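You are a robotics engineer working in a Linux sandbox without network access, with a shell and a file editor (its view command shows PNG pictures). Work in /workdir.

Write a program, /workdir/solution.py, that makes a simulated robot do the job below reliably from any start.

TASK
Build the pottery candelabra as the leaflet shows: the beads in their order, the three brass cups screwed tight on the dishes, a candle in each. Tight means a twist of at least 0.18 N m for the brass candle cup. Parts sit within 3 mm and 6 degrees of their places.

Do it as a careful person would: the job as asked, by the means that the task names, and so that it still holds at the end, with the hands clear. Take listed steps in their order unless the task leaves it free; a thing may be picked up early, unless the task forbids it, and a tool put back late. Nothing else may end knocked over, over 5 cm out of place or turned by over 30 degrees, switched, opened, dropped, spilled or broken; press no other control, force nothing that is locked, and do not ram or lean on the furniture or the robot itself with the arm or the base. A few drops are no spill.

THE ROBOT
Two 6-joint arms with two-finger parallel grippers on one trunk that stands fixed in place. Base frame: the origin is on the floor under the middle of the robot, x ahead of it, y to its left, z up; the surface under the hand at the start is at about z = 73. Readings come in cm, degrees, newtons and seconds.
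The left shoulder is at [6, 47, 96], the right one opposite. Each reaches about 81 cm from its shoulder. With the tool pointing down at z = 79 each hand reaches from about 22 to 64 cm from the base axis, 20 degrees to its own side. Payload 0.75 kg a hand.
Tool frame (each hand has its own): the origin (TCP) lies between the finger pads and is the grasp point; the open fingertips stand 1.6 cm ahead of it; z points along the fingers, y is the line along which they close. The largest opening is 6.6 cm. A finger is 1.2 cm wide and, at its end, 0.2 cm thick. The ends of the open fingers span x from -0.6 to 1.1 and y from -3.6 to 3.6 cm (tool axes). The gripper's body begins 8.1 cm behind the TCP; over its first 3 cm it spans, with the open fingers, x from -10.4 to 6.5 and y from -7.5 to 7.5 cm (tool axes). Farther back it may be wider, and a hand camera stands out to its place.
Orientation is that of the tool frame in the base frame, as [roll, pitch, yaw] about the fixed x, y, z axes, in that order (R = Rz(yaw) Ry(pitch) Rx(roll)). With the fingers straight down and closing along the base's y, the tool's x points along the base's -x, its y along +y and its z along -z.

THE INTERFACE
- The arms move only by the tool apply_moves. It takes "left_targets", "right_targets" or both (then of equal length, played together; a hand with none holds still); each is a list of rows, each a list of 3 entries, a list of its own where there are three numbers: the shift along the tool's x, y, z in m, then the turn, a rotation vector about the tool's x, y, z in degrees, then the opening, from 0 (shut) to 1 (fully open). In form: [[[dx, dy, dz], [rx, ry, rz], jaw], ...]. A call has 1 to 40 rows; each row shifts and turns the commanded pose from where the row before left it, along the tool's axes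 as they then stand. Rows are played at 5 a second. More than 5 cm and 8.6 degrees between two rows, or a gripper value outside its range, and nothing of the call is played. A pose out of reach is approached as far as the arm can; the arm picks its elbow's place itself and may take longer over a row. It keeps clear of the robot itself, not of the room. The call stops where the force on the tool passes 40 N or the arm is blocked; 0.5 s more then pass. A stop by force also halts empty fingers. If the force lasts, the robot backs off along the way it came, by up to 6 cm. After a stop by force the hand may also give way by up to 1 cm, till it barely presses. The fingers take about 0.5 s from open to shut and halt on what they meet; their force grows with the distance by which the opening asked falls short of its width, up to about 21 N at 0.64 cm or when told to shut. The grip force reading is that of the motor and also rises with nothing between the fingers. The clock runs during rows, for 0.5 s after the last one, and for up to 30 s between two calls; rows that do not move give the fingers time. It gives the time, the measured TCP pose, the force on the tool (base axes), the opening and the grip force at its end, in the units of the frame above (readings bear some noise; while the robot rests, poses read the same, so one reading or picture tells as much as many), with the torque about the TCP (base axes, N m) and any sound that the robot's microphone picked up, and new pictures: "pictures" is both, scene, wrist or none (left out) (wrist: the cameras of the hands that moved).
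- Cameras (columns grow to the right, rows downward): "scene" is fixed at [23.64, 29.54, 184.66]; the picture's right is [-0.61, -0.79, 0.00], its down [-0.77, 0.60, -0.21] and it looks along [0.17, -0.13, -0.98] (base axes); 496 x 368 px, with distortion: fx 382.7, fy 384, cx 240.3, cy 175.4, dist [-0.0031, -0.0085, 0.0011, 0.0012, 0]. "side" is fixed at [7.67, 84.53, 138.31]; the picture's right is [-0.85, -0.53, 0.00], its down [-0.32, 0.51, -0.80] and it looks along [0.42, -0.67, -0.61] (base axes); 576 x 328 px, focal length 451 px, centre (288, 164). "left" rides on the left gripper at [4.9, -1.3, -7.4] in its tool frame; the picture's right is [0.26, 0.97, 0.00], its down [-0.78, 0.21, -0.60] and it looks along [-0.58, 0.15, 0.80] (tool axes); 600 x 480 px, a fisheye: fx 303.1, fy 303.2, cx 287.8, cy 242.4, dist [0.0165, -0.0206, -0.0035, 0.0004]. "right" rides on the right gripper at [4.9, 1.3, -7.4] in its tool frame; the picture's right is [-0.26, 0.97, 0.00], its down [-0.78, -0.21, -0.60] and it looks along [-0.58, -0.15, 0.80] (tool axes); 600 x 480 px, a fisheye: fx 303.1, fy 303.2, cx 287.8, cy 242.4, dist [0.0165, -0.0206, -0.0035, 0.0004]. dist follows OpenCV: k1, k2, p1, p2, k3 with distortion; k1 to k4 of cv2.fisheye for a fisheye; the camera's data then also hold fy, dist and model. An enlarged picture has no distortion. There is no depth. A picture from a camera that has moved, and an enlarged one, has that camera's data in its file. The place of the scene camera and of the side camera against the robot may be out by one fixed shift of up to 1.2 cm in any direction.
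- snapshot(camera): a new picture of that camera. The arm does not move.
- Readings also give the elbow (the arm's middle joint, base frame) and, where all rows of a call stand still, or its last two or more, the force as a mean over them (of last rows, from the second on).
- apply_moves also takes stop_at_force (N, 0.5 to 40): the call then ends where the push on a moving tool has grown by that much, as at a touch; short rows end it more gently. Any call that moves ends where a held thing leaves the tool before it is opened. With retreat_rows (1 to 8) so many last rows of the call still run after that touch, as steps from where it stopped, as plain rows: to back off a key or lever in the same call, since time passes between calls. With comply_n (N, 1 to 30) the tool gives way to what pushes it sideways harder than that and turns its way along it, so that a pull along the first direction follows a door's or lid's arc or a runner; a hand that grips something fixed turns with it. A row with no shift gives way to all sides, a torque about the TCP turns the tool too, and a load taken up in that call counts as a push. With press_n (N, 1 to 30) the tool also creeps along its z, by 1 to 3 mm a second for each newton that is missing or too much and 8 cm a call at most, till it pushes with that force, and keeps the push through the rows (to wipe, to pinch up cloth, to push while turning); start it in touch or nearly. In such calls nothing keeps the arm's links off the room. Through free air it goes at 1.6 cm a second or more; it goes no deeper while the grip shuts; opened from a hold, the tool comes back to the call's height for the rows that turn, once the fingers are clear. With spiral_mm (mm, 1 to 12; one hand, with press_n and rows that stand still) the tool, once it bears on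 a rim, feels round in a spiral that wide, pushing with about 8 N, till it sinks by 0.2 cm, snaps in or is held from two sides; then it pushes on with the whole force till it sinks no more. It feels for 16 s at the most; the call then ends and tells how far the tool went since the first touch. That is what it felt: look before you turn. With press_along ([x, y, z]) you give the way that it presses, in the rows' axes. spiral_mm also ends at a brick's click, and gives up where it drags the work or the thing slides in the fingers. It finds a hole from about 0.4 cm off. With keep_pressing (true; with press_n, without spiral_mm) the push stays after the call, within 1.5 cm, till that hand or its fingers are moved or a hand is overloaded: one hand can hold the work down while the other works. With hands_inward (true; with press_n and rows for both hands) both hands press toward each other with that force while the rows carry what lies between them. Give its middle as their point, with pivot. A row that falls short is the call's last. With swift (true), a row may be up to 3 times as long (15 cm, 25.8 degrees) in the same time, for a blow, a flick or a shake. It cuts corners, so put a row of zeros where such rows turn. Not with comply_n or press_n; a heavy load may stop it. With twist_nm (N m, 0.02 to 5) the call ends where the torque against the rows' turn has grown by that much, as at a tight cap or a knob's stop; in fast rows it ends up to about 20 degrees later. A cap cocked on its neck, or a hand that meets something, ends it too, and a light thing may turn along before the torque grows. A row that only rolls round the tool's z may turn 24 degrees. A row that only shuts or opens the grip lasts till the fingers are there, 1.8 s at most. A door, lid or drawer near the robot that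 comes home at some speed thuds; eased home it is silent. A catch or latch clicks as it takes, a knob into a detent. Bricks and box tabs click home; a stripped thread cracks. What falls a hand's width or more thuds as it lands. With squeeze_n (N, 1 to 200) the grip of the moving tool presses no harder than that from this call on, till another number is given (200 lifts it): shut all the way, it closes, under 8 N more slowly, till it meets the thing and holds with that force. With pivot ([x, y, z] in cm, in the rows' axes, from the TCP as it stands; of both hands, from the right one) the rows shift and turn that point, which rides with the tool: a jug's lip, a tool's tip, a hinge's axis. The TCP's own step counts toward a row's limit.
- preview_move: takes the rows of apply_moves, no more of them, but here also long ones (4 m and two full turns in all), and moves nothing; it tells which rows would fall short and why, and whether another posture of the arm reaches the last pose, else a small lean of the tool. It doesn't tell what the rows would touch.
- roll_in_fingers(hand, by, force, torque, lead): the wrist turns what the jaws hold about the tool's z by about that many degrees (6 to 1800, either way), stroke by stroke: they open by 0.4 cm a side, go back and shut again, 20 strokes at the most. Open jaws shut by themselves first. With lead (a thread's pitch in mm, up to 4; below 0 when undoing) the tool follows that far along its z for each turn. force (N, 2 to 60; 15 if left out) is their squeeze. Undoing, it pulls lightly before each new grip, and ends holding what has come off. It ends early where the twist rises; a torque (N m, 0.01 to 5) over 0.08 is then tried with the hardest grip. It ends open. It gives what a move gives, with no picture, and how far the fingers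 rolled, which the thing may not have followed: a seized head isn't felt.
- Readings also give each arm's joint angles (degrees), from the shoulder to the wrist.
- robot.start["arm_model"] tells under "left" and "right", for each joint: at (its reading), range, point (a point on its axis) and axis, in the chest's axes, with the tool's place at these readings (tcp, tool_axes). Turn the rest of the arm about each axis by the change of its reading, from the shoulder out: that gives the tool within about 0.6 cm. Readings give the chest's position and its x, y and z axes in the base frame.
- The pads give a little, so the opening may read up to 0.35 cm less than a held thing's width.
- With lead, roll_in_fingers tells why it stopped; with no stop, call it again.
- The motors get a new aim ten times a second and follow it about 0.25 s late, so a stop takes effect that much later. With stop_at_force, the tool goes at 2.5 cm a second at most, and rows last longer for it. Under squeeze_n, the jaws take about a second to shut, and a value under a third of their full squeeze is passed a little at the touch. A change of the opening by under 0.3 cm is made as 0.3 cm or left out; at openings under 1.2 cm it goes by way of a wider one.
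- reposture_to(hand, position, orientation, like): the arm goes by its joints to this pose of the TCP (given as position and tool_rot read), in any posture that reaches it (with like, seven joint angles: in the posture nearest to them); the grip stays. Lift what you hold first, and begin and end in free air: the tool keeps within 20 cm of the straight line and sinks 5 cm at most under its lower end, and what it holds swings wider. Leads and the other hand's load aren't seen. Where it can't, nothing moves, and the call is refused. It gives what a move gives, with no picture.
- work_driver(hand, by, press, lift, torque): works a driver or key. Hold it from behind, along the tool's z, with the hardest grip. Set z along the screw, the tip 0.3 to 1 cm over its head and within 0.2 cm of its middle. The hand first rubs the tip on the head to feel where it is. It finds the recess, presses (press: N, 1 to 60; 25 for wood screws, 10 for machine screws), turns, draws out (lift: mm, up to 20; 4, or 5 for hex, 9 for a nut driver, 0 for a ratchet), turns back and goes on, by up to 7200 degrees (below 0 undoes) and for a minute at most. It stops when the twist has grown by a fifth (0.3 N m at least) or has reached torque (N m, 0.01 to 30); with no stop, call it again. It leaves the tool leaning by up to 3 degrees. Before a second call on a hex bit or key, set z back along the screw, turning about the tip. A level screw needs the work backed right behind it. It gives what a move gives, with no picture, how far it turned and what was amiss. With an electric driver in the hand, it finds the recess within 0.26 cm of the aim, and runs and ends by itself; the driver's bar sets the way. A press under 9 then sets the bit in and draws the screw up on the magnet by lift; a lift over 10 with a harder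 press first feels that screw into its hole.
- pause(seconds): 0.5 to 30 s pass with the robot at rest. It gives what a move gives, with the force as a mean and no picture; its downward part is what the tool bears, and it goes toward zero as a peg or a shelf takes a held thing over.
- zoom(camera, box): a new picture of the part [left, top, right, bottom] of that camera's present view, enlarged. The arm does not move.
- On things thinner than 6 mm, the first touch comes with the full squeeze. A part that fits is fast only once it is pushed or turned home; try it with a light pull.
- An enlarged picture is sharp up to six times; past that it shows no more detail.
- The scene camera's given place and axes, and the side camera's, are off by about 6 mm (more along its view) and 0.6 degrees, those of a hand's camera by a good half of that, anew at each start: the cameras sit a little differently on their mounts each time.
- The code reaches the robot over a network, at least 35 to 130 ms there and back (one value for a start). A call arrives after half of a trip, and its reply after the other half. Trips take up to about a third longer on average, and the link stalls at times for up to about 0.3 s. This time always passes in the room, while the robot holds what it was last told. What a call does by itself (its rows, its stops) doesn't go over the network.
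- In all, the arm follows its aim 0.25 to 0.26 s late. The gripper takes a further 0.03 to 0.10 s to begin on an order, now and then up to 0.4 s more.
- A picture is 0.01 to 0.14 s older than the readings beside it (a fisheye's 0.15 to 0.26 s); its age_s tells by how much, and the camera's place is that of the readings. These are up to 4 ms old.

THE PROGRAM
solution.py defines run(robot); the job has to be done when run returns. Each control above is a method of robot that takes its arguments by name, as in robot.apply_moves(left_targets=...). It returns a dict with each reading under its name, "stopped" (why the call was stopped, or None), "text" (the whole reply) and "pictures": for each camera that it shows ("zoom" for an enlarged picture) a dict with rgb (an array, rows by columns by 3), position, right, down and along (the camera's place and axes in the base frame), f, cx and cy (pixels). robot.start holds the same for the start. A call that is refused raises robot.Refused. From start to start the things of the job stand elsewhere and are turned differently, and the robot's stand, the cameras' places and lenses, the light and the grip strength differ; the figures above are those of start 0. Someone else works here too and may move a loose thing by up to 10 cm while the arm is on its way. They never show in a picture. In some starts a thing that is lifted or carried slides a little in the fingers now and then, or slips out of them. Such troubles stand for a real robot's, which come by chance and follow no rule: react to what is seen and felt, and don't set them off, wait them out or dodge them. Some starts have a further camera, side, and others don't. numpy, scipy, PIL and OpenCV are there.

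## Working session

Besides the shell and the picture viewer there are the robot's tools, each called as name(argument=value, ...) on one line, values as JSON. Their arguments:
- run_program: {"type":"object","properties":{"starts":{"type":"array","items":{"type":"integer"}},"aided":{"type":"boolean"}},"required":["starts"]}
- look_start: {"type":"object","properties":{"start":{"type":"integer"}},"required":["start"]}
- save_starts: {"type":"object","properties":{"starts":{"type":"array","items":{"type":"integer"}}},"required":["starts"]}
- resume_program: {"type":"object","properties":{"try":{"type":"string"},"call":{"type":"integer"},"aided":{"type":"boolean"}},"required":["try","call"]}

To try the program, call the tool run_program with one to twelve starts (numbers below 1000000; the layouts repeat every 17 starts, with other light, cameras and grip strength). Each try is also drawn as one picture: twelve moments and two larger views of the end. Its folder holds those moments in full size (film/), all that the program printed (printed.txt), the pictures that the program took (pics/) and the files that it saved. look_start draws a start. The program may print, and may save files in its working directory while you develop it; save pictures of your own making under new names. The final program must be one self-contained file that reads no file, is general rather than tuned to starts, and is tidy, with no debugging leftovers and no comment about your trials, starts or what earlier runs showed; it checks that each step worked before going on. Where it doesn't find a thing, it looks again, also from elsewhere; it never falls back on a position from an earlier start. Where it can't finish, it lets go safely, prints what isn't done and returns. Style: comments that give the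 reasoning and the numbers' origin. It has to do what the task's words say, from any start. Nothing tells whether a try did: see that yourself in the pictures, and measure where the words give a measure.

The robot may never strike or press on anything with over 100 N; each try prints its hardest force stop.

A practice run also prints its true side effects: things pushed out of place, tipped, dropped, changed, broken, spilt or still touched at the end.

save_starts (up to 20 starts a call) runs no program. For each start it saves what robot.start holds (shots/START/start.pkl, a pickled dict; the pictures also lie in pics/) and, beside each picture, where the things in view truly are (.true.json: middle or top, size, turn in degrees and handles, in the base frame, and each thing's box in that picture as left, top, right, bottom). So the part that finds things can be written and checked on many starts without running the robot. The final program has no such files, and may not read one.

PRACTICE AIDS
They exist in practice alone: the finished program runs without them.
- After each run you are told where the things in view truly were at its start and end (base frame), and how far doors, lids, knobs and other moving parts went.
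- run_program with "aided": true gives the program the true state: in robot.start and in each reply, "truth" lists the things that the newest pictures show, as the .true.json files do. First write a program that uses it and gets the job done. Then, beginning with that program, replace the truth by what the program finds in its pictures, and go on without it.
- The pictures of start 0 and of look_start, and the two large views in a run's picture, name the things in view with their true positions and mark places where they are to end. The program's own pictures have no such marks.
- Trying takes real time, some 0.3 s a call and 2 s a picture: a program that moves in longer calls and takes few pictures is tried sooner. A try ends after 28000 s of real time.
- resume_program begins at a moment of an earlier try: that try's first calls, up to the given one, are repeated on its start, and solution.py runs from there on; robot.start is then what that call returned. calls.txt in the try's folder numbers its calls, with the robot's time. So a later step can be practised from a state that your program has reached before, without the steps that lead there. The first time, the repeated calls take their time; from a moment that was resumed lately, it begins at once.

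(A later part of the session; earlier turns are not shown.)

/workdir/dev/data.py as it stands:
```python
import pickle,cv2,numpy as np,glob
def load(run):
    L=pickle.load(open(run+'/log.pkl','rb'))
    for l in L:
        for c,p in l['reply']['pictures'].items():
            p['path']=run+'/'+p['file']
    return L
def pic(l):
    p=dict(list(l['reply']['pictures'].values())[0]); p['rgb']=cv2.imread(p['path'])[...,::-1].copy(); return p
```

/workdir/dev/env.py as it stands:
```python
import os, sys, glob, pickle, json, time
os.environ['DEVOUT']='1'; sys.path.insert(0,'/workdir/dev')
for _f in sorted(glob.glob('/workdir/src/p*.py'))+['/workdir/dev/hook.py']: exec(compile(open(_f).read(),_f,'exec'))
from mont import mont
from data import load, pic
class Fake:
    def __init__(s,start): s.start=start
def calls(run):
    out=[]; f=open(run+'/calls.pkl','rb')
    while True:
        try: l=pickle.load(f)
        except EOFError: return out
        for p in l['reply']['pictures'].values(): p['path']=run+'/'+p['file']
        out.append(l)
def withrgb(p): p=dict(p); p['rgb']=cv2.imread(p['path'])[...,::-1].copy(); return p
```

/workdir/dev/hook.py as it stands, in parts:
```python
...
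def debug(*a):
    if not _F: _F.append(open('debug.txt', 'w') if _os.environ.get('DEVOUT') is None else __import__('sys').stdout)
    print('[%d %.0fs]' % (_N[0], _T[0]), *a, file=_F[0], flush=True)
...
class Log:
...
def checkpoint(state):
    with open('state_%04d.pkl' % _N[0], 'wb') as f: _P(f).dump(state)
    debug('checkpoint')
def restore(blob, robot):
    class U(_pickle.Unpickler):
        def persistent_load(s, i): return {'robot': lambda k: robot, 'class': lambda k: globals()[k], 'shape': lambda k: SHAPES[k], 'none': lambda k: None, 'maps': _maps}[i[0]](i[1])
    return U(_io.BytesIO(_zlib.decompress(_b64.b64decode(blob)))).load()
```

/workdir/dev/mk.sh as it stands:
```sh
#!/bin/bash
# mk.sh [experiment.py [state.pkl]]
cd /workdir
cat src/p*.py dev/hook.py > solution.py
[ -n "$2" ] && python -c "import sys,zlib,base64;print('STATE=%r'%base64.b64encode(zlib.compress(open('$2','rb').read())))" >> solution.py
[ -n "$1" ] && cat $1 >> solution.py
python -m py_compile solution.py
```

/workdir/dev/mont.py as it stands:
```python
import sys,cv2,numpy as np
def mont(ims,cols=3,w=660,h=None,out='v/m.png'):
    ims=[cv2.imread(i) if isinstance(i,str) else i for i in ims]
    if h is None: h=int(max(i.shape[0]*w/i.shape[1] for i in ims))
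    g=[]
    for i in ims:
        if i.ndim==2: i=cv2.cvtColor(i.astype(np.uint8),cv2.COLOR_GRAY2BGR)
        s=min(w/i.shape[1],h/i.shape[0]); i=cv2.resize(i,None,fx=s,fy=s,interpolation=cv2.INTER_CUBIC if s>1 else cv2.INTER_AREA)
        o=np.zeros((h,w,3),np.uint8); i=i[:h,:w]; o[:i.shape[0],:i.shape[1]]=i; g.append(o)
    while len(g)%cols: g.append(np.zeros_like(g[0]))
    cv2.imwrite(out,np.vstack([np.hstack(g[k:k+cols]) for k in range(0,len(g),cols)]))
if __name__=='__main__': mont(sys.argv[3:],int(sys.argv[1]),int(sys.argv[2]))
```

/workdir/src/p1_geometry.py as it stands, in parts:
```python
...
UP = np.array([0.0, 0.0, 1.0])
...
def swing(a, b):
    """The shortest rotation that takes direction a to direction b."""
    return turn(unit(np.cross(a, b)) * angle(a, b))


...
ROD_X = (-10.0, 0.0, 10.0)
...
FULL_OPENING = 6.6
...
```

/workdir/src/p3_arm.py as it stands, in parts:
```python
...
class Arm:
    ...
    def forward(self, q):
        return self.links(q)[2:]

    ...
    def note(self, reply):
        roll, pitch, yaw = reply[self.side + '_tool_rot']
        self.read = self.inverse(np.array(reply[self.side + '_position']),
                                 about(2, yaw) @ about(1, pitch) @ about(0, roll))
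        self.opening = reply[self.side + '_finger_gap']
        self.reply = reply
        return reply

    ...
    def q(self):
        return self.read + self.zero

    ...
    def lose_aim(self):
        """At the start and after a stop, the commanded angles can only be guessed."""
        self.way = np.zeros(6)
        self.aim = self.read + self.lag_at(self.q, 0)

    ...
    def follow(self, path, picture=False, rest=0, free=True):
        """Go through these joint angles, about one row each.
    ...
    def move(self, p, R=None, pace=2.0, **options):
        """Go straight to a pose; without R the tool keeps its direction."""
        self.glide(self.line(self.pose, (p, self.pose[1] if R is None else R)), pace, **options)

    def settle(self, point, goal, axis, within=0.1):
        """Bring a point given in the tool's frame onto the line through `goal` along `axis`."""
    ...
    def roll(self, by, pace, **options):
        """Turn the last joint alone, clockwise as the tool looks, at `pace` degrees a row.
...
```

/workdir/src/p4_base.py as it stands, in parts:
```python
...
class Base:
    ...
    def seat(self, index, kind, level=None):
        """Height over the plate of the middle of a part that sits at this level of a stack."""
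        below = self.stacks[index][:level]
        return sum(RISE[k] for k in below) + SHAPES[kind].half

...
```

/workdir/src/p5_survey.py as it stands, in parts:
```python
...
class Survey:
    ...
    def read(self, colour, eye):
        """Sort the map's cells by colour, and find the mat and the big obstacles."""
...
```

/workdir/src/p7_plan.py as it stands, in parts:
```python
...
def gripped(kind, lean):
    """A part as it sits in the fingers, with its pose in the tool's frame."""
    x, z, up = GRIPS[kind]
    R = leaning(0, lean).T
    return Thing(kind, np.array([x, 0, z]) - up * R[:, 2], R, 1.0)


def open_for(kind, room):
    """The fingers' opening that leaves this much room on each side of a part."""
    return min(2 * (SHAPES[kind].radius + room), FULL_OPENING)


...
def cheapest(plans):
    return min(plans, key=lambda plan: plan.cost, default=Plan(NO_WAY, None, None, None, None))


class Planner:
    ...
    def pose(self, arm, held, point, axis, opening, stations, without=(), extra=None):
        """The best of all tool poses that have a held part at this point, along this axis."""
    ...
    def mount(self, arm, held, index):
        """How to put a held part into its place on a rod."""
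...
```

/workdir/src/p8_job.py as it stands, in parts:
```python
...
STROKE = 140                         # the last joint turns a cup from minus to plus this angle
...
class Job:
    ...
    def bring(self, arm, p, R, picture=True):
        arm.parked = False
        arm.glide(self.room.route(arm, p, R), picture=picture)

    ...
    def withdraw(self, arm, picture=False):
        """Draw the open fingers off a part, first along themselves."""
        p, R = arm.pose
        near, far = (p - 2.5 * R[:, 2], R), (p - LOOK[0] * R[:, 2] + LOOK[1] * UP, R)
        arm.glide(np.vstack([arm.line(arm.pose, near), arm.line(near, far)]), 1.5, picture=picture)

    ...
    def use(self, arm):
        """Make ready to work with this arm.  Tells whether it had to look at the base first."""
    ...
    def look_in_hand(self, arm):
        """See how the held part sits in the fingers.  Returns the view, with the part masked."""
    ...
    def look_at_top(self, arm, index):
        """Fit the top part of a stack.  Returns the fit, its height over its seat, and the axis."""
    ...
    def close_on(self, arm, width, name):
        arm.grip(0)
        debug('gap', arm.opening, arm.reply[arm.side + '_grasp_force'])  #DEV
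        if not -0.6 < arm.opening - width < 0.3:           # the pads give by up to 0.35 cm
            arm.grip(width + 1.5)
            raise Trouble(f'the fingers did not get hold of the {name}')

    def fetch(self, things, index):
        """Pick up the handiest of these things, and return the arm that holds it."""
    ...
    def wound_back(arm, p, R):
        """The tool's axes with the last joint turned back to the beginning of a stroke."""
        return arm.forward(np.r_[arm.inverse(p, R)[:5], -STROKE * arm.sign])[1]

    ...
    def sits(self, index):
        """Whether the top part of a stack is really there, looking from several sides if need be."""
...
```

```bash
cd /workdir && python - <<'E'
exec(open('dev/env.py').read())
for run in sorted(glob.glob('runs/*')):
    try: C=calls(run)
    except Exception as e: print(run,'x',str(e)[:40]); continue
    out=[]
    for s in ('left','right'):
        g=[(c['reply'].get(s+'_grasp_force'),c['reply'].get(s+'_finger_gap')) for c in C if c['reply'].get(s+'_grasp_force',0)>12]
        if g: out.append((s,len(g),np.round(np.percentile([a for a,b in g],[10,50,90]),1)))
    print(run,len(C),out)
C=calls('runs/017_start2')
for i,c in enumerate(C):
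    a=c['args']
    rows=a.get('left_targets') or a.get('right_targets')
    if rows and abs(rows[0][1][2])>12 and rows[0][0]==[0,0,0]:
        s='left' if 'left_targets' in a else 'right'
        print(i,s,'%.1f'%rows[0][1][2],c['reply'][s+'_moment'],c['reply'][s+'_finger_gap'], C[i+1]['reply'][s+'_moment'])
E
grep -l roll_in_fingers runs/*/calls.txt
```

```text
runs/002_start0 x [Errno 2] No such file or directory: 'ru
runs/003_start0 x [Errno 2] No such file or directory: 'ru
runs/004_start0 x [Errno 2] No such file or directory: 'ru
runs/005_start17 x [Errno 2] No such file or directory: 'ru
runs/005_start22 x [Errno 2] No such file or directory: 'ru
runs/005_start26 x [Errno 2] No such file or directory: 'ru
runs/005_start29 x [Errno 2] No such file or directory: 'ru
runs/005_start30 x [Errno 2] No such file or directory: 'ru
runs/005_start32 x [Errno 2] No such file or directory: 'ru
runs/006_start13 x [Errno 2] No such file or directory: 'ru
runs/007_start1 x [Errno 2] No such file or directory: 'ru
runs/007_start14 x [Errno 2] No such file or directory: 'ru
runs/007_start16 x [Errno 2] No such file or directory: 'ru
runs/009_start0 x [Errno 2] No such file or directory: 'ru
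runs/009_start1 x [Errno 2] No such file or directory: 'ru
runs/010_start6 16 []
runs/010_start9 16 []
runs/011_start6 16 []
runs/011_start9 88 [('left', 28, array([32.5, 32.8, 33.1])), ('right', 11, array([32.6, 33. , 33.3]))]
runs/012_start9 127 [('right', 77, array([22.6, 32.9, 33.2]))]
runs/013_start26 105 [('right', 55, array([32.7, 33. , 33.3]))]
runs/014_start26 7 [('right', 2, array([15.2, 23. , 30.8]))]
runs/015_start26 62 [('right', 39, array([29.6, 32.8, 33.3]))]
runs/016_start2 31 [('left', 4, array([22.7, 22.8, 23.1]))]
runs/017_start2 529 [('left', 117, array([22.6, 23. , 23.4])), ('right', 152, array([22.4, 23. , 23.4]))]
runs/017_start26 417 [('left', 86, array([32.6, 33. , 33.3])), ('right', 47, array([32.6, 33. , 33.3]))]
283 left -23.3 [0.02, 0.05, -0.02] 3.61 [-0.02, 0.05, -0.04]
291 left -23.3 [0.01, 0.03, -0.04] 3.61 [0.02, -0.01, -0.03]
300 left -23.3 [0.01, -0.05, -0.04] 3.63 [-0.01, -0.02, -0.02]
321 left -23.4 [0.01, 0.01, -0.06] 3.61 [0.0, -0.03, -0.02]
355 right -23.3 [-0.03, -0.01, 0.01] 3.61 [-0.05, 0.07, -0.02]
363 right -23.2 [-0.04, 0.03, -0.02] 3.63 [-0.04, 0.04, -0.02]
372 right -23.3 [0.04, -0.01, 0.0] 3.63 [0.02, 0.03, -0.08]
440 right -23.3 [0.03, 0.01, -0.04] 3.63 [0.0, 0.01, -0.01]
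448 right -23.2 [0.0, 0.0, 0.03] 3.61 [-0.01, -0.03, -0.04]
460 right -23.3 [0.0, 0.0, -0.02] 3.63 [-0.03, 0.02, -0.03]
runs/014_start26/calls.txt
```

```bash
cd /workdir && cp solution.py /tmp/sol_keep.py && cat > solution.py <<'E'
def run(robot):
    z=[[[0,0,0],[0,0,0],0]]*6
    r=robot.apply_moves(left_targets=z,right_targets=z,pictures='none')
    r=robot.pause(seconds=1)
    print('grip',r['left_grasp_force'],r['right_grasp_force'],r['left_finger_gap'])
E
```

```text
(no output)
```

run_program(starts=[0,1,2,3,4,5,17,19,26,36])

```text
start 0: the program ran to its end; ended at 4 s after 2 calls; force stops 0; side effects: none; picture: runs/018_start0/film.png
truly, at the start (base frame, cm): candelabra base middle [36.3, 5.6, 80.0], turned 51.0 degrees; diamond bead middle [47.7, 29.6, 75.1], turned 99.0 degrees; ball bead middle [32.9, -24.7, 74.6], turned -77.0 degrees; disc bead middle [50.6, 41.4, 74.6], turned -59.0 degrees; drip dish middle [50.5, -17.6, 74.5], turned 66.0 degrees; beeswax candle middle [58.6, 22.0, 77.3], turned 146.0 degrees; ball bead middle [32.8, 42.3, 74.6], turned -167.0 degrees; disc bead middle [59.6, -8.9, 74.6], turned 114.0 degrees; barrel bead middle [47.5, 49.1, 76.4], turned 17.0 degrees; drip dish middle [60.5, -23.5, 74.5], turned -90.0 degrees; beeswax candle middle [59.4, 13.3, 77.3], turned -156.0 degrees; diamond bead middle [58.1, -35.3, 74.2], turned 105.0 degrees; ball bead middle [68.5, 19.8, 75.5], turned -30.0 degrees; disc bead middle [24.0, -13.5, 73.7], turned -58.0 degrees; drip dish middle [68.5, 48.9, 74.5], turned -1.0 degrees; beeswax candle middle [59.8, 32.5, 77.3], turned 62.0 degrees
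truly, at the end (base frame, cm): candelabra base middle [36.3, 5.6, 80.0], turned 51.0 degrees; diamond bead middle [47.7, 29.6, 75.1], turned 99.0 degrees; ball bead middle [32.9, -24.7, 74.6], turned -77.0 degrees; disc bead middle [50.6, 41.4, 74.6], turned -59.0 degrees; drip dish middle [50.5, -17.6, 74.5], turned 66.0 degrees; beeswax candle middle [58.6, 22.0, 77.3], turned 146.0 degrees; ball bead middle [32.8, 42.3, 74.6], turned -167.0 degrees; disc bead middle [59.6, -8.9, 74.6], turned 114.0 degrees; barrel bead middle [47.5, 49.1, 76.4], turned 17.0 degrees; drip dish middle [60.5, -23.5, 74.5], turned -90.0 degrees; beeswax candle middle [59.4, 13.3, 77.3], turned -156.0 degrees; diamond bead middle [58.1, -35.3, 74.2], turned 105.0 degrees; ball bead middle [68.5, 19.8, 75.5], turned -30.0 degrees; disc bead middle [24.0, -13.5, 73.7], turned -58.0 degrees; drip dish middle [68.5, 48.9, 74.5], turned -1.0 degrees; beeswax candle middle [59.8, 32.5, 77.3], turned 62.0 degrees
grip 15.2 16.8 0.0

start 1: the program ran to its end; ended at 4 s after 2 calls; force stops 0; side effects: none; picture: runs/018_start1/film.png
truly, at the start (base frame, cm): candelabra base middle [49.8, 1.6, 80.3], turned -96.0 degrees; diamond bead middle [45.4, 21.0, 75.1], turned -81.0 degrees; ball bead middle [44.2, -19.1, 75.5], turned 93.0 degrees; disc bead middle [52.5, 31.8, 74.6], turned 33.0 degrees; drip dish middle [28.0, -18.5, 73.6], turned 168.0 degrees; beeswax candle middle [62.5, 3.6, 77.3], turned -63.0 degrees; ball bead middle [43.2, 51.3, 74.6], turned -49.0 degrees; disc bead middle [67.7, -13.6, 74.6], turned -148.0 degrees; barrel bead middle [45.9, 27.3, 76.4], turned -177.0 degrees; drip dish middle [53.3, -29.3, 74.5], turned -137.0 degrees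; beeswax candle middle [59.9, -3.3, 77.3], turned 151.0 degrees; diamond bead middle [57.3, -41.0, 74.6], turned -62.0 degrees; ball bead middle [63.3, 8.5, 75.5], turned -10.0 degrees; disc bead middle [61.6, -30.7, 74.6], turned 81.0 degrees; drip dish middle [70.8, 26.8, 74.5], turned -100.0 degrees; beeswax candle middle [68.7, 34.4, 77.3], turned -96.0 degrees
truly, at the end (base frame, cm): candelabra base middle [49.8, 1.6, 80.3], turned -96.0 degrees; diamond bead middle [45.4, 21.0, 75.1], turned -81.0 degrees; ball bead middle [44.2, -19.1, 75.5], turned 93.0 degrees; disc bead middle [52.5, 31.8, 74.6], turned 33.0 degrees; drip dish middle [28.0, -18.5, 73.6], turned 168.0 degrees; beeswax candle middle [62.5, 3.6, 77.3], turned -63.0 degrees; ball bead middle [43.2, 51.3, 74.6], turned -49.0 degrees; disc bead middle [67.7, -13.6, 74.6], turned -148.0 degrees; barrel bead middle [45.9, 27.3, 76.4], turned -177.0 degrees; drip dish middle [53.3, -29.3, 74.5], turned -137.0 degrees; beeswax candle middle [59.9, -3.3, 77.3], turned 151.0 degrees; diamond bead middle [57.3, -41.0, 74.6], turned -62.0 degrees; ball bead middle [63.3, 8.5, 75.5], turned -10.0 degrees; disc bead middle [61.6, -30.7, 74.6], turned 81.0 degrees; drip dish middle [70.8, 26.8, 74.5], turned -100.0 degrees; beeswax candle middle [68.7, 34.4, 77.3], turned -96.0 degrees
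grip 23.1 22.9 0.0

start 2: the program ran to its end; ended at 4 s after 2 calls; force stops 0; side effects: none; picture: runs/018_start2/film.png
truly, at the start (base frame, cm): candelabra base middle [48.0, 0.0, 80.3], turned -90.0 degrees; diamond bead middle [35.0, 4.8, 74.2], turned -111.0 degrees; ball bead middle [60.4, -45.9, 74.6], turned 93.0 degrees; disc bead middle [50.4, 36.8, 74.6], turned -139.0 degrees; drip dish middle [52.2, -31.0, 74.5], turned -7.0 degrees; beeswax candle middle [68.5, 9.2, 77.3], turned 20.0 degrees; ball bead middle [28.7, 29.8, 74.6], turned 81.0 degrees; disc bead middle [58.4, -3.2, 74.6], turned 95.0 degrees; barrel bead middle [33.2, 43.8, 75.5], turned -70.0 degrees; drip dish middle [62.0, -29.2, 74.5], turned -141.0 degrees; beeswax candle middle [55.2, -17.2, 77.3], turned 10.0 degrees; diamond bead middle [47.9, -21.6, 75.1], turned 85.0 degrees; ball bead middle [62.0, 8.3, 75.5], turned -133.0 degrees; disc bead middle [25.7, -35.8, 73.7], turned 57.0 degrees; drip dish middle [72.9, 27.3, 74.3], turned -53.0 degrees; beeswax candle middle [61.1, 28.1, 77.3], turned 131.0 degrees
truly, at the end (base frame, cm): candelabra base middle [48.0, 0.0, 80.3], turned -90.0 degrees; diamond bead middle [35.0, 4.8, 74.2], turned -111.0 degrees; ball bead middle [60.4, -45.9, 74.6], turned 93.0 degrees; disc bead middle [50.4, 36.8, 74.6], turned -139.0 degrees; drip dish middle [52.2, -31.0, 74.5], turned -7.0 degrees; beeswax candle middle [68.5, 9.2, 77.3], turned 20.0 degrees; ball bead middle [28.7, 29.8, 74.6], turned 81.0 degrees; disc bead middle [58.4, -3.2, 74.6], turned 95.0 degrees; barrel bead middle [33.2, 43.8, 75.5], turned -70.0 degrees; drip dish middle [62.0, -29.2, 74.5], turned -141.0 degrees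; beeswax candle middle [55.2, -17.2, 77.3], turned 10.0 degrees; diamond bead middle [47.9, -21.6, 75.1], turned 85.0 degrees; ball bead middle [62.0, 8.3, 75.5], turned -133.0 degrees; disc bead middle [25.7, -35.8, 73.7], turned 57.0 degrees; drip dish middle [72.9, 27.3, 74.3], turned -53.0 degrees; beeswax candle middle [61.1, 28.1, 77.3], turned 131.0 degrees
grip 17.6 15.9 0.0

start 3: the program ran to its end; ended at 4 s after 2 calls; force stops 0; side effects: none; picture: runs/018_start3/film.png
truly, at the start (base frame, cm): candelabra base middle [44.1, 2.2, 80.2], turned -5.0 degrees; diamond bead middle [35.8, 20.3, 74.4], turned 14.0 degrees; ball bead middle [29.2, -43.4, 74.6], turned -120.0 degrees; disc bead middle [67.2, 28.8, 74.6], turned -9.0 degrees; drip dish middle [51.1, -25.2, 74.5], turned -27.0 degrees; beeswax candle middle [59.9, 15.4, 77.3], turned 71.0 degrees; ball bead middle [42.4, 46.2, 74.6], turned 167.0 degrees; disc bead middle [59.7, -14.7, 74.6], turned 120.0 degrees; barrel bead middle [44.7, 33.1, 76.4], turned -179.0 degrees; drip dish middle [60.3, -44.6, 73.6], turned -26.0 degrees; beeswax candle middle [57.8, -8.4, 77.3], turned 160.0 degrees; diamond bead middle [28.2, -17.5, 74.2], turned -144.0 degrees; ball bead middle [65.3, 11.2, 75.5], turned 2.0 degrees; disc bead middle [44.5, -43.6, 73.7], turned -86.0 degrees; drip dish middle [69.1, 36.9, 74.5], turned 71.0 degrees; beeswax candle middle [64.4, 22.9, 77.3], turned -142.0 degrees
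truly, at the end (base frame, cm): candelabra base middle [44.1, 2.2, 80.2], turned -5.0 degrees; diamond bead middle [35.8, 20.3, 74.4], turned 14.0 degrees; ball bead middle [29.2, -43.4, 74.6], turned -120.0 degrees; disc bead middle [67.2, 28.8, 74.6], turned -9.0 degrees; drip dish middle [51.1, -25.2, 74.5], turned -27.0 degrees; beeswax candle middle [59.9, 15.4, 77.3], turned 71.0 degrees; ball bead middle [42.4, 46.2, 74.6], turned 167.0 degrees; disc bead middle [59.7, -14.7, 74.6], turned 120.0 degrees; barrel bead middle [44.7, 33.1, 76.4], turned -179.0 degrees; drip dish middle [60.3, -44.6, 73.6], turned -26.0 degrees; beeswax candle middle [57.8, -8.4, 77.3], turned 160.0 degrees; diamond bead middle [28.2, -17.5, 74.2], turned -144.0 degrees; ball bead middle [65.3, 11.2, 75.5], turned 2.0 degrees; disc bead middle [44.5, -43.6, 73.7], turned -86.0 degrees; drip dish middle [69.1, 36.9, 74.5], turned 71.0 degrees; beeswax candle middle [64.4, 22.9, 77.3], turned -142.0 degrees
grip 24.6 25.7 0.0

start 4: the program ran to its end; ended at 4 s after 2 calls; force stops 0; side effects: none; picture: runs/018_start4/film.png
truly, at the start (base frame, cm): candelabra base middle [49.6, 2.6, 80.3], turned 177.0 degrees; diamond bead middle [33.8, 28.1, 74.2], turned -150.0 degrees; ball bead middle [46.6, -23.2, 75.5], turned 70.0 degrees; disc bead middle [52.0, 37.0, 74.6], turned -90.0 degrees; drip dish middle [30.5, -11.8, 73.6], turned -88.0 degrees; beeswax candle middle [59.9, 22.4, 77.3], turned -17.0 degrees; ball bead middle [45.9, 46.8, 75.5], turned 135.0 degrees; disc bead middle [51.5, 18.5, 74.6], turned -82.0 degrees; barrel bead middle [32.5, 41.3, 75.5], turned 167.0 degrees; drip dish middle [55.5, -34.5, 73.6], turned -178.0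 degrees; beeswax candle middle [68.5, -10.7, 77.3], turned 109.0 degrees; diamond bead middle [53.7, -16.6, 75.1], turned -25.0 degrees; ball bead middle [67.4, 20.5, 75.5], turned 98.0 degrees; disc bead middle [46.3, -36.2, 73.7], turned -35.0 degrees; drip dish middle [67.0, 32.1, 74.5], turned -45.0 degrees; beeswax candle middle [70.2, 43.3, 77.3], turned -122.0 degrees
truly, at the end (base frame, cm): candelabra base middle [49.6, 2.6, 80.3], turned 177.0 degrees; diamond bead middle [33.8, 28.1, 74.2], turned -150.0 degrees; ball bead middle [46.6, -23.2, 75.5], turned 70.0 degrees; disc bead middle [52.0, 37.0, 74.6], turned -90.0 degrees; drip dish middle [30.5, -11.8, 73.6], turned -88.0 degrees; beeswax candle middle [59.9, 22.4, 77.3], turned -17.0 degrees; ball bead middle [45.9, 46.8, 75.5], turned 135.0 degrees; disc bead middle [51.5, 18.5, 74.6], turned -82.0 degrees; barrel bead middle [32.5, 41.3, 75.5], turned 167.0 degrees; drip dish middle [55.5, -34.5, 73.6], turned -178.0 degrees; beeswax candle middle [68.5, -10.7, 77.3], turned 109.0 degrees; diamond bead middle [53.7, -16.6, 75.1], turned -25.0 degrees; ball bead middle [67.4, 20.5, 75.5], turned 98.0 degrees; disc bead middle [46.3, -36.2, 73.7], turned -35.0 degrees; drip dish middle [67.0, 32.1, 74.5], turned -45.0 degrees; beeswax candle middle [70.2, 43.3, 77.3], turned -122.0 degrees
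grip 20.3 19.4 0.0

start 5: the program ran to its end; ended at 4 s after 2 calls; force stops 0; side effects: none; picture: runs/018_start5/film.png
truly, at the start (base frame, cm): candelabra base middle [41.5, 14.3, 80.1], turned -63.0 degrees; diamond bead middle [43.0, 33.5, 74.7], turned 39.0 degrees; ball bead middle [49.2, -15.1, 75.5], turned -17.0 degrees; disc bead middle [76.2, 42.2, 74.6], turned -65.0 degrees; drip dish middle [65.3, -11.4, 74.5], turned -57.0 degrees; beeswax candle middle [71.0, 15.0, 77.3], turned 56.0 degrees; ball bead middle [31.3, 52.1, 74.6], turned -26.0 degrees; disc bead middle [66.8, 7.6, 74.6], turned 43.0 degrees; barrel bead middle [40.4, 44.7, 74.7], turned 90.0 degrees; drip dish middle [38.0, -6.5, 73.6], turned 167.0 degrees; beeswax candle middle [58.8, 22.4, 77.3], turned -109.0 degrees; diamond bead middle [57.1, -12.7, 75.1], turned 3.0 degrees; ball bead middle [69.0, 24.1, 75.5], turned 55.0 degrees; disc bead middle [58.7, -21.7, 74.6], turned -158.0 degrees; drip dish middle [61.3, 49.5, 74.5], turned 4.0 degrees; beeswax candle middle [55.4, 48.1, 77.3], turned -115.0 degrees
truly, at the end (base frame, cm): candelabra base middle [41.5, 14.3, 80.1], turned -63.0 degrees; diamond bead middle [43.0, 33.5, 74.7], turned 39.0 degrees; ball bead middle [49.2, -15.1, 75.5], turned -17.0 degrees; disc bead middle [76.2, 42.2, 74.6], turned -65.0 degrees; drip dish middle [65.3, -11.4, 74.5], turned -57.0 degrees; beeswax candle middle [71.0, 15.0, 77.3], turned 56.0 degrees; ball bead middle [31.3, 52.1, 74.6], turned -26.0 degrees; disc bead middle [66.8, 7.6, 74.6], turned 43.0 degrees; barrel bead middle [40.4, 44.7, 74.7], turned 90.0 degrees; drip dish middle [38.0, -6.5, 73.6], turned 167.0 degrees; beeswax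 candle middle [58.8, 22.4, 77.3], turned -109.0 degrees; diamond bead middle [57.1, -12.7, 75.1], turned 3.0 degrees; ball bead middle [69.0, 24.1, 75.5], turned 55.0 degrees; disc bead middle [58.7, -21.7, 74.6], turned -158.0 degrees; drip dish middle [61.3, 49.5, 74.5], turned 4.0 degrees; beeswax candle middle [55.4, 48.1, 77.3], turned -115.0 degrees
grip 14.6 14.7 0.0

start 17: the program ran to its end; ended at 4 s after 2 calls; force stops 0; side effects: none; picture: runs/018_start17/film.png
truly, at the start (base frame, cm): candelabra base middle [36.3, 5.6, 80.0], turned 51.0 degrees; diamond bead middle [47.7, 29.6, 75.1], turned 99.0 degrees; ball bead middle [32.9, -24.7, 74.6], turned -77.0 degrees; disc bead middle [50.6, 41.4, 74.6], turned -59.0 degrees; drip dish middle [50.5, -17.6, 74.5], turned 66.0 degrees; beeswax candle middle [58.6, 22.0, 77.3], turned 146.0 degrees; ball bead middle [32.8, 42.3, 74.6], turned -167.0 degrees; disc bead middle [59.6, -8.9, 74.6], turned 114.0 degrees; barrel bead middle [47.5, 49.1, 76.4], turned 17.0 degrees; drip dish middle [60.5, -23.5, 74.5], turned -90.0 degrees; beeswax candle middle [59.4, 13.3, 77.3], turned -156.0 degrees; diamond bead middle [58.1, -35.3, 74.2], turned 105.0 degrees; ball bead middle [68.5, 19.8, 75.5], turned -30.0 degrees; disc bead middle [24.0, -13.5, 73.7], turned -58.0 degrees; drip dish middle [68.5, 48.9, 74.5], turned -1.0 degrees; beeswax candle middle [59.8, 32.5, 77.3], turned 62.0 degrees
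truly, at the end (base frame, cm): candelabra base middle [36.3, 5.6, 80.0], turned 51.0 degrees; diamond bead middle [47.7, 29.6, 75.1], turned 99.0 degrees; ball bead middle [32.9, -24.7, 74.6], turned -77.0 degrees; disc bead middle [50.6, 41.4, 74.6], turned -59.0 degrees; drip dish middle [50.5, -17.6, 74.5], turned 66.0 degrees; beeswax candle middle [58.6, 22.0, 77.3], turned 146.0 degrees; ball bead middle [32.8, 42.3, 74.6], turned -167.0 degrees; disc bead middle [59.6, -8.9, 74.6], turned 114.0 degrees; barrel bead middle [47.5, 49.1, 76.4], turned 17.0 degrees; drip dish middle [60.5, -23.5, 74.5], turned -90.0 degrees; beeswax candle middle [59.4, 13.3, 77.3], turned -156.0 degrees; diamond bead middle [58.1, -35.3, 74.2], turned 105.0 degrees; ball bead middle [68.5, 19.8, 75.5], turned -30.0 degrees; disc bead middle [24.0, -13.5, 73.7], turned -58.0 degrees; drip dish middle [68.5, 48.9, 74.5], turned -1.0 degrees; beeswax candle middle [59.8, 32.5, 77.3], turned 62.0 degrees
grip 16.3 16.5 0.0

start 19: the program ran to its end; ended at 4 s after 2 calls; force stops 0; side effects: none; picture: runs/018_start19/film.png
truly, at the start (base frame, cm): candelabra base middle [48.0, 0.0, 80.3], turned -90.0 degrees; diamond bead middle [35.0, 4.8, 74.2], turned -111.0 degrees; ball bead middle [60.4, -45.9, 74.6], turned 93.0 degrees; disc bead middle [50.4, 36.8, 74.6], turned -139.0 degrees; drip dish middle [52.2, -31.0, 74.5], turned -7.0 degrees; beeswax candle middle [68.5, 9.2, 77.3], turned 20.0 degrees; ball bead middle [28.7, 29.8, 74.6], turned 81.0 degrees; disc bead middle [58.4, -3.2, 74.6], turned 95.0 degrees; barrel bead middle [33.2, 43.8, 75.5], turned -70.0 degrees; drip dish middle [62.0, -29.2, 74.5], turned -141.0 degrees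; beeswax candle middle [55.2, -17.2, 77.3], turned 10.0 degrees; diamond bead middle [47.9, -21.6, 75.1], turned 85.0 degrees; ball bead middle [62.0, 8.3, 75.5], turned -133.0 degrees; disc bead middle [25.7, -35.8, 73.7], turned 57.0 degrees; drip dish middle [72.9, 27.3, 74.3], turned -53.0 degrees; beeswax candle middle [61.1, 28.1, 77.3], turned 131.0 degrees
truly, at the end (base frame, cm): candelabra base middle [48.0, 0.0, 80.3], turned -90.0 degrees; diamond bead middle [35.0, 4.8, 74.2], turned -111.0 degrees; ball bead middle [60.4, -45.9, 74.6], turned 93.0 degrees; disc bead middle [50.4, 36.8, 74.6], turned -139.0 degrees; drip dish middle [52.2, -31.0, 74.5], turned -7.0 degrees; beeswax candle middle [68.5, 9.2, 77.3], turned 20.0 degrees; ball bead middle [28.7, 29.8, 74.6], turned 81.0 degrees; disc bead middle [58.4, -3.2, 74.6], turned 95.0 degrees; barrel bead middle [33.2, 43.8, 75.5], turned -70.0 degrees; drip dish middle [62.0, -29.2, 74.5], turned -141.0 degrees; beeswax candle middle [55.2, -17.2, 77.3], turned 10.0 degrees; diamond bead middle [47.9, -21.6, 75.1], turned 85.0 degrees; ball bead middle [62.0, 8.3, 75.5], turned -133.0 degrees; disc bead middle [25.7, -35.8, 73.7], turned 57.0 degrees; drip dish middle [72.9, 27.3, 74.3], turned -53.0 degrees; beeswax candle middle [61.1, 28.1, 77.3], turned 131.0 degrees
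grip 17.5 16.7 0.0

start 26: the program ran to its end; ended at 4 s after 2 calls; force stops 0; side effects: none; picture: runs/018_start26/film.png
truly, at the start (base frame, cm): candelabra base middle [34.5, 5.7, 79.9], turned -100.0 degrees; diamond bead middle [43.2, 28.1, 75.1], turned -88.0 degrees; ball bead middle [39.6, -20.2, 75.5], turned -87.0 degrees; disc bead middle [60.1, 45.6, 74.4], turned 112.0 degrees; drip dish middle [49.6, -28.6, 74.5], turned -1.0 degrees; beeswax candle middle [63.2, 15.0, 77.3], turned -134.0 degrees; ball bead middle [35.5, 30.5, 74.6], turned 39.0 degrees; disc bead middle [58.1, 4.5, 74.6], turned -94.0 degrees; barrel bead middle [46.0, 36.3, 76.4], turned 90.0 degrees; drip dish middle [58.5, -39.9, 73.6], turned 73.0 degrees; beeswax candle middle [58.7, 18.0, 77.3], turned 63.0 degrees; diamond bead middle [41.8, -13.8, 75.1], turned -33.0 degrees; ball bead middle [52.9, 17.7, 75.5], turned 67.0 degrees; disc bead middle [37.8, -28.5, 74.3], turned -112.0 degrees; drip dish middle [70.1, 40.0, 74.5], turned -168.0 degrees; beeswax candle middle [53.1, 41.0, 77.3], turned -136.0 degrees
truly, at the end (base frame, cm): candelabra base middle [34.5, 5.7, 79.9], turned -100.0 degrees; diamond bead middle [43.2, 28.1, 75.1], turned -88.0 degrees; ball bead middle [39.6, -20.2, 75.5], turned -87.0 degrees; disc bead middle [60.1, 45.6, 74.4], turned 112.0 degrees; drip dish middle [49.6, -28.6, 74.5], turned -1.0 degrees; beeswax candle middle [63.2, 15.0, 77.3], turned -134.0 degrees; ball bead middle [35.5, 30.5, 74.6], turned 39.0 degrees; disc bead middle [58.1, 4.5, 74.6], turned -94.0 degrees; barrel bead middle [46.0, 36.3, 76.4], turned 90.0 degrees; drip dish middle [58.5, -39.9, 73.6], turned 73.0 degrees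; beeswax candle middle [58.7, 18.0, 77.3], turned 63.0 degrees; diamond bead middle [41.8, -13.8, 75.1], turned -33.0 degrees; ball bead middle [52.9, 17.7, 75.5], turned 67.0 degrees; disc bead middle [37.8, -28.5, 74.3], turned -112.0 degrees; drip dish middle [70.1, 40.0, 74.5], turned -168.0 degrees; beeswax candle middle [53.1, 41.0, 77.3], turned -136.0 degrees
grip 25.7 22.5 0.0

start 36: the program ran to its end; ended at 4 s after 2 calls; force stops 0; side effects: none; picture: runs/018_start36/film.png
truly, at the start (base frame, cm): candelabra base middle [48.0, 0.0, 80.3], turned -90.0 degrees; diamond bead middle [35.0, 4.8, 74.2], turned -111.0 degrees; ball bead middle [60.4, -45.9, 74.6], turned 93.0 degrees; disc bead middle [50.4, 36.8, 74.6], turned -139.0 degrees; drip dish middle [52.2, -31.0, 74.5], turned -7.0 degrees; beeswax candle middle [68.5, 9.2, 77.3], turned 20.0 degrees; ball bead middle [28.7, 29.8, 74.6], turned 81.0 degrees; disc bead middle [58.4, -3.2, 74.6], turned 95.0 degrees; barrel bead middle [33.2, 43.8, 75.5], turned -70.0 degrees; drip dish middle [62.0, -29.2, 74.5], turned -141.0 degrees; beeswax candle middle [55.2, -17.2, 77.3], turned 10.0 degrees; diamond bead middle [47.9, -21.6, 75.1], turned 85.0 degrees; ball bead middle [62.0, 8.3, 75.5], turned -133.0 degrees; disc bead middle [25.7, -35.8, 73.7], turned 57.0 degrees; drip dish middle [72.9, 27.3, 74.3], turned -53.0 degrees; beeswax candle middle [61.1, 28.1, 77.3], turned 131.0 degrees
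truly, at the end (base frame, cm): candelabra base middle [48.0, 0.0, 80.3], turned -90.0 degrees; diamond bead middle [35.0, 4.8, 74.2], turned -111.0 degrees; ball bead middle [60.4, -45.9, 74.6], turned 93.0 degrees; disc bead middle [50.4, 36.8, 74.6], turned -139.0 degrees; drip dish middle [52.2, -31.0, 74.5], turned -7.0 degrees; beeswax candle middle [68.5, 9.2, 77.3], turned 20.0 degrees; ball bead middle [28.7, 29.8, 74.6], turned 81.0 degrees; disc bead middle [58.4, -3.2, 74.6], turned 95.0 degrees; barrel bead middle [33.2, 43.8, 75.5], turned -70.0 degrees; drip dish middle [62.0, -29.2, 74.5], turned -141.0 degrees; beeswax candle middle [55.2, -17.2, 77.3], turned 10.0 degrees; diamond bead middle [47.9, -21.6, 75.1], turned 85.0 degrees; ball bead middle [62.0, 8.3, 75.5], turned -133.0 degrees; disc bead middle [25.7, -35.8, 73.7], turned 57.0 degrees; drip dish middle [72.9, 27.3, 74.3], turned -53.0 degrees; beeswax candle middle [61.1, 28.1, 77.3], turned 131.0 degrees
grip 15.9 15.9 0.0
```

```bash
cd /workdir && grep -B1 -A3 roll_in runs/014_start26/calls.txt | cut -c1-300; python - <<'E'
exec(open('dev/env.py').read())
for c in calls('runs/014_start26'):
    if c['call']=='roll_in_fingers': print(c['args'], c['reply']['text'][:900])
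E
cat > dev/x1.py <<'E'
def run(robot):
    robot = Log(robot)
    job = restore(STATE, robot)
    for a in job.arms: a.note(robot.start)
    base = job.base; index = 0
    held = gripped('cup', 0)
    st = base.stacks[index]; st.pop(); plans = [job.plan.mount(a, held, index) for a in job.arms]; st.append('cup')
    plan = cheapest(plans); arm = plan.arm
    job.use(arm); arm.jaw = open_for('cup', 0.6) / FULL_OPENING
    p = base.p + base.R @ [ROD_X[index], 0, base.seat(index, 'cup', -1) + 5]
    job.bring(arm, p, job.wound_back(arm, p, plan.R), picture=False)
    def M(r): return -arm.forward(arm.read)[1][:, 2] @ r[arm.side + '_moment']
    def place(x, z):
        arm.roll(-STROKE - arm.sign * arm.q[5], 24)
        arm.follow([], picture=True, free=False)
        fit, high, axis = job.look_at_top(arm, index)
        R = swing(arm.pose[1][:, 2], -axis) @ arm.pose[1]
        pt = np.array([x, 0, z])
        arm.move(fit.p - R @ pt, R, pace=0.8); arm.settle(pt, fit.p, axis, 0.07)
        debug('placed', arm.pose[1].T @ (fit.p - arm.pose[0]))
    first = True
    for x, z in ((0.05, 1.1), (0.3, 1.1), (0.3, 0.45), (0.05, 0.45), (0.3, 2.2)):
        place(x, z)
        if first:
            debug('free', np.mean([arm.roll(3, 4) for _ in range(10)]), [round(M(robot.pause(seconds=1)), 3) for _ in range(3)])
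        job.close_on(arm, 2.72, 'cup')
        T = [arm.roll(4, 5) for _ in range(16)]
        debug('x z', x, z, np.array(T), 'mean %.3f' % np.mean(T[3:]), [round(M(robot.pause(seconds=s)), 3) for s in (0.5, 1, 2)])
        T = [arm.roll(20, 21) for _ in range(5)]
        debug('   fast', np.array(T), 'mean %.3f' % np.mean(T))
        arm.release(open_for('cup', 0.45))
        if first:
            place(x, z)
            for lim in (0.18, 0.21, 0.24, 0.27):
                job.close_on(arm, 2.72, 'cup'); q = arm.q[5]
                arm.roll(45, 3, twist_nm=lim)
                debug('limit', lim, arm.reply['stopped'], 'went %.1f' % (arm.q[5] - q))
                arm.release(open_for('cup', 0.45))
        first = False
    place(0.05, 1.1); arm.roll(100, 24)
    for tq in (0.2, 0.25, 0.4):
        r = robot.roll_in_fingers(hand=arm.side, by=60, force=60, torque=tq, lead=1.0); arm.note(r); arm.lose_aim()
        debug('roll_in_fingers', tq, r['text'][:500].replace('\n', ' | '))
    arm.jaw = arm.opening / FULL_OPENING
    job.withdraw(arm)
    checkpoint(job)
    # candle
    things = [t for t in job.room.things if t.kind == 'candle']
    arm = job.fetch(things, index); plan = job.plan.mount(arm, arm.held, index)
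    rel = arm.release
    def release(o):
        held = arm.held
        for k in range(5):
            p, R = arm.pose
            debug('push', k, base.R.T @ (p + R @ held.p - base.p) - [ROD_X[index], 0, base.seat(index, 'candle')], arm.reply[arm.side + '_wrist_force'])
            goal = p - (0.9 + 0.4 * k) * UP
            arm.move(goal, pace=0.5, free=False, picture=True)
            job.look_in_hand(arm)
        rel(o)
    arm.release = release
    job.mount(plan, index)
    job.sits(index)
E
bash dev/mk.sh dev/x1.py runs/017_start2/state_0479.pkl
```

```text
102 189.6 s apply_moves
103 213.0 s roll_in_fingers
104 213.2 s snapshot
105 240.4 s roll_in_fingers
106 240.5 s snapshot
107 240.7 s snapshot
108 240.9 s zoom
{'hand': 'right', 'by': 180, 'force': 15, 'torque': 0.25, 'lead': 1.25} time_s: 213.0
left_position: [11.76, 21.31, 103.4]
left_tool_rot: [176.2, -2.8, 96.6]
left_wrist_force: [-0.1, 0.3, 0.0]
left_mean force: [0.0, -0.21, 0.08]
left_moment: [0.0, 0.02, -0.02]
left_finger_gap: 6.6
left_grasp_force: 0.1
left_joint angles: [80.4, -16.1, 0.0, 112.2, -4.0, 86.6, -2.8]
left_elbow: [5.59, 49.61, 126.49]
right_position: [32.45, -4.16, 85.58]
right_tool_rot: [-177.8, 0.1, -119.5]
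right_wrist_force: [-1.5, -1.7, 0.2]
right_mean force: [-1.17, -2.4, 0.17]
right_moment: [-0.04, 0.0, 0.03]
right_finger_gap: 6.44
right_grasp_force: 0.1
right_joint angles: [59.2, 36.1, 0.0, 75.9, -2.4, 68.0, -0.4]
right_elbow: [17.51, -27.7, 116.68]
chest position: [0.0, 0.0, 96.01]
chest axes: [[1.0, 0.0, 0.0], [0.0, 1.0, 0.0], [0.0, 0.0, 1.0]]
fingers rolled: 180.0
strokes: 3
{'hand': 'right', 'by': 180, 'force': 15, 'torque': 0.25, 'lead': 1.25} time_s: 240.4
left_position: [11.76, 21.31, 103.4]
left_tool_rot: [176.2, -2.8, 96.6]
left_wrist_force: [0.1, 0.4, -0.9]
left_mean force: [-0.09, -0.09, -0.04]
left_moment: [-0.01, 0.0, -0.05]
left_finger_gap: 6.6
left_grasp_force: 0.1
left_joint angles: [80.4, -16.1, 0.0, 112.2, -4.0, 86.6, -2.8]
left_elbow: [5.59, 49.61, 126.49]
right_position: [33.07, -4.48, 85.16]
right_tool_rot: [-176.3, -1.1, -89.7]
right_wrist_force: [1.9, -0.2, 1.3]
right_mean force: [1.73, -0.3, 1.95]
right_moment: [-0.06, -0.11, -0.01]
right_finger_gap: 4.0
right_grasp_force: 13.3
right_joint angles: [59.0, 36.0, 0.0, 77.0, -4.1, 66.2, -29.8]
right_elbow: [17.6, -27.79, 116.8]
chest position: [0.0, -0.01, 96.01]
chest axes: [[1.0, 0.0, 0.0], [0.0, 1.0, 0.0001], [0.0, -0.0001, 1.0]]
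fingers rolled: 150.0
strokes: 2
stopped: the grip shut on nothing
```

resume_program(try="017_start2", call=479)

```text
start 2: the program crashed; ended at 1002 s after 42 calls; force stops 0; side effects: candle cup2 is still touched; picture: runs/019_start2/film.png
truly, at the start (base frame, cm): candelabra base middle [48.0, 0.0, 80.3], turned -90.0 degrees; diamond bead middle [35.0, 4.8, 74.2], turned -111.0 degrees; ball bead middle [60.4, -45.9, 74.6], turned 93.0 degrees; disc bead middle [50.4, 36.8, 74.6], turned -139.0 degrees; drip dish middle [52.2, -31.0, 74.5], turned -7.0 degrees; beeswax candle middle [68.5, 9.2, 77.3], turned 20.0 degrees; ball bead middle [28.7, 29.8, 74.6], turned 81.0 degrees; disc bead middle [58.4, -3.2, 74.6], turned 95.0 degrees; barrel bead middle [33.2, 43.8, 75.5], turned -70.0 degrees; drip dish middle [62.0, -29.2, 74.5], turned -141.0 degrees; beeswax candle middle [55.2, -17.2, 77.3], turned 10.0 degrees; diamond bead middle [47.9, -21.6, 75.1], turned 85.0 degrees; ball bead middle [62.0, 8.3, 75.5], turned -133.0 degrees; disc bead middle [25.7, -35.8, 73.7], turned 57.0 degrees; drip dish middle [72.9, 27.3, 74.3], turned -53.0 degrees; beeswax candle middle [61.1, 28.1, 77.3], turned 131.0 degrees
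truly, at the end (base frame, cm): candelabra base middle [32.1, 1.8, 79.9], turned -109.0 degrees; diamond bead middle [29.3, -7.9, 76.7], turned -104.0 degrees; disc bead middle [35.2, 11.2, 81.7], turned -175.0 degrees; drip dish middle [28.3, -7.6, 83.1], turned 23.0 degrees; beeswax candle middle [68.5, 9.2, 77.3], turned 20.0 degrees; ball bead middle [35.5, 11.2, 79.5], turned -32.0 degrees; disc bead middle [32.2, 1.7, 79.4], turned -164.0 degrees; barrel bead middle [31.7, 1.9, 82.5], turned 135.0 degrees; drip dish middle [34.9, 11.3, 83.1], turned -107.0 degrees; beeswax candle middle [55.2, -17.2, 77.3], turned 10.0 degrees; diamond bead middle [35.9, 11.0, 76.7], turned 105.0 degrees; ball bead middle [32.6, 1.6, 77.1], turned -96.0 degrees; disc bead middle [28.6, -7.6, 81.7], turned -152.0 degrees; drip dish middle [31.3, 2.0, 85.6], turned -18.0 degrees; beeswax candle middle [45.1, 32.7, 77.3], turned 131.0 degrees; brass candle cup middle [31.1, 2.2, 86.9], turned -59.0 degrees
Traceback (most recent call last):
  File "solution.py", line 1914, in run
    T = [arm.roll(20, 21) for _ in range(5)]
         ~~~~~~~~^^^^^^^^
  File "solution.py", line 669, in roll
    self.play([[[0, 0, 0], [0, 0, by / count], self.jaw]] * count, **options)
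    ~~~~~~~~~^^^^^^^^^^^^^^^^^^^^^^^^^^^^^^^^^^^^^^^^^^^^^^^^^^^^^^^^^^^^^^^^
  File "solution.py", line 584, in play
    raise Trouble(reply['stopped'].split(';')[0])
<run_path>.Trouble: stopped in row 1 (left hand): the held thing left the tool
```

```bash
cd /workdir; grep -v "  follow" runs/019_start2/debug.txt | cut -c1-260; python - <<'E'
exec(open('dev/env.py').read())
C=calls('runs/019_start2')
for c in C[-26:]:
    r=c['reply']; print(c['call'], r['left_position'], r['left_joint angles'][-1], r['left_moment'], r['left_wrist_force'], r['left_finger_gap'], r['left_grasp_force'], r['stopped'])
print(C[-1]['reply']['text'])
E
```

```text
[5 962s] sight left score 0.86 len 71 doubt 0.25 [ 0.08  0.07  0.03  0.1  -0.26  0.12]
[5 962s] top cup 0.80 len 36 [-0.05  0.06  0.08] tilt 0.6
[6 965s] settle 0 0.03
[6 965s] placed [0.02 0.   1.22]
[19 978s] free 0.025224336114573365 [np.float64(0.011), np.float64(0.03), np.float64(0.06)]
[20 980s] gap 2.73 23.2
[39 998s] x z 0.05 1.1 [0.19 0.29 0.29 0.25 0.28 0.26 0.22 0.23 0.28 0.28 0.21 0.24 0.23 0.28 0.23 0.22] mean 0.248 [np.float64(0.191), np.float64(0.131), np.float64(0.111)]
[42 1002s] stopped stopped in row 1 (left hand): the held thing left the tool; the commanded pose is now the measured one
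pause [36.17, 10.36, 85.78] 108.6 [-0.01, -0.03, 0.01] [-1.5, 0.6, -0.1] 3.95 0.1 None
pause [36.17, 10.35, 85.81] 108.6 [-0.01, -0.01, 0.03] [-0.8, 1.4, 0.1] 3.95 0.0 None
pause [36.17, 10.35, 85.81] 108.5 [-0.03, -0.01, 0.06] [-1.4, 0.7, 1.1] 3.95 0.0 None
apply_moves [36.16, 10.36, 85.81] 108.6 [-0.08, 0.04, -0.02] [-0.3, 0.5, 1.3] 2.73 23.2 None
apply_moves [36.17, 10.3, 85.81] 104.7 [-0.04, 0.01, 0.19] [-1.1, -0.6, 1.6] 2.73 23.3 None
apply_moves [36.22, 10.33, 85.81] 101.3 [-0.01, -0.04, 0.29] [0.6, -0.3, 0.6] 2.73 23.1 None
apply_moves [36.22, 10.43, 85.76] 97.3 [-0.08, -0.15, 0.29] [-0.5, 0.4, 0.7] 2.73 23.4 None
apply_moves [36.3, 10.48, 85.79] 93.4 [-0.03, -0.05, 0.25] [-0.1, 0.6, 0.4] 2.73 23.3 None
apply_moves [36.28, 10.44, 85.78] 88.9 [-0.04, -0.09, 0.28] [-0.8, 0.9, -0.2] 2.75 22.7 None
apply_moves [36.35, 10.41, 85.78] 85.3 [0.0, -0.02, 0.26] [-0.2, -0.6, 0.6] 2.73 22.8 None
apply_moves [36.35, 10.43, 85.77] 80.9 [-0.08, -0.13, 0.22] [-0.3, -0.4, -0.4] 2.73 22.7 None
apply_moves [36.39, 10.5, 85.75] 77.1 [0.04, 0.01, 0.23] [-0.4, -0.2, 0.5] 2.73 23.0 None
apply_moves [36.41, 10.52, 85.74] 73.0 [-0.12, -0.12, 0.28] [-0.7, 0.1, -0.5] 2.75 23.3 None
apply_moves [36.41, 10.5, 85.74] 69.1 [-0.13, -0.12, 0.28] [-1.0, 1.4, -0.4] 2.75 23.1 None
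apply_moves [36.41, 10.5, 85.73] 65.2 [-0.08, -0.01, 0.21] [-0.4, -0.4, -0.2] 2.75 22.7 None
apply_moves [36.4, 10.5, 85.73] 61.0 [-0.22, -0.14, 0.24] [-0.3, -0.3, -0.6] 2.75 23.0 None
apply_moves [36.37, 10.42, 85.74] 57.0 [-0.06, 0.02, 0.23] [0.3, -0.8, 2.6] 2.73 23.0 None
apply_moves [36.37, 10.41, 85.74] 52.8 [-0.14, -0.13, 0.28] [-0.6, -0.7, 0.0] 2.75 23.2 None
apply_moves [36.45, 10.36, 85.73] 49.0 [-0.08, -0.06, 0.23] [1.8, -2.7, 0.4] 2.73 22.9 None
apply_moves [36.36, 10.34, 85.73] 44.8 [-0.15, -0.11, 0.22] [1.1, -1.8, -0.7] 2.73 23.3 None
pause [36.36, 10.35, 85.73] 44.7 [-0.17, -0.07, 0.19] [0.6, -2.0, -0.3] 2.73 22.8 None
pause [36.35, 10.35, 85.73] 44.6 [-0.16, -0.05, 0.13] [0.7, -1.6, -0.1] 2.73 23.1 None
pause [36.34, 10.35, 85.73] 44.5 [-0.18, -0.06, 0.11] [2.6, -2.0, -0.7] 2.73 23.1 None
apply_moves [36.14, 10.25, 85.69] 25.3 [-0.06, -0.06, 0.3] [-0.1, -1.1, 0.1] 2.73 23.0 None
apply_moves [35.8, 9.96, 85.63] 5.2 [-0.11, -0.13, 0.1] [-0.1, -4.1, 0.6] 2.52 22.8 None
apply_moves [35.49, 9.2, 85.81] -15.3 [0.01, 0.05, 0.0] [1.0, -0.1, 0.3] 0.0 16.0 stopped in row 1 (left hand): the held thing left the tool; the commanded pose is now the measured one
time_s: 1001.8
left_position: [35.49, 9.2, 85.81]
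left_tool_rot: [179.9, 0.5, 112.7]
left_wrist_force: [1.0, -0.1, 0.3]
left_moment: [0.01, 0.05, 0.0]
left_finger_gap: 0.0
left_grasp_force: 16.0
left_joint angles: [52.1, 31.2, 0.0, 83.9, 0.0, 64.4, -15.3]
left_elbow: [18.72, 30.7, 118.61]
right_position: [10.86, -20.39, 103.12]
right_tool_rot: [178.9, -0.4, -99.3]
right_wrist_force: [0.2, -0.5, 0.0]
right_moment: [0.01, 0.0, -0.01]
right_finger_gap: 3.59
right_grasp_force: 0.1
right_joint angles: [78.8, -16.1, 0.0, 112.6, 1.1, 84.1, -2.0]
right_elbow: [5.5, -49.5, 126.5]
left joints allow a turn about the tool's z of: [160.0, -190.0]
chest position: [-0.02, -0.01, 95.99]
chest axes: [[1.0, 0.0, 0.0], [0.0, 1.0, 0.0], [0.0, 0.0, 1.0]]
stopped in row 1 (left hand): the held thing left the tool; the commanded pose is now the measured one
```

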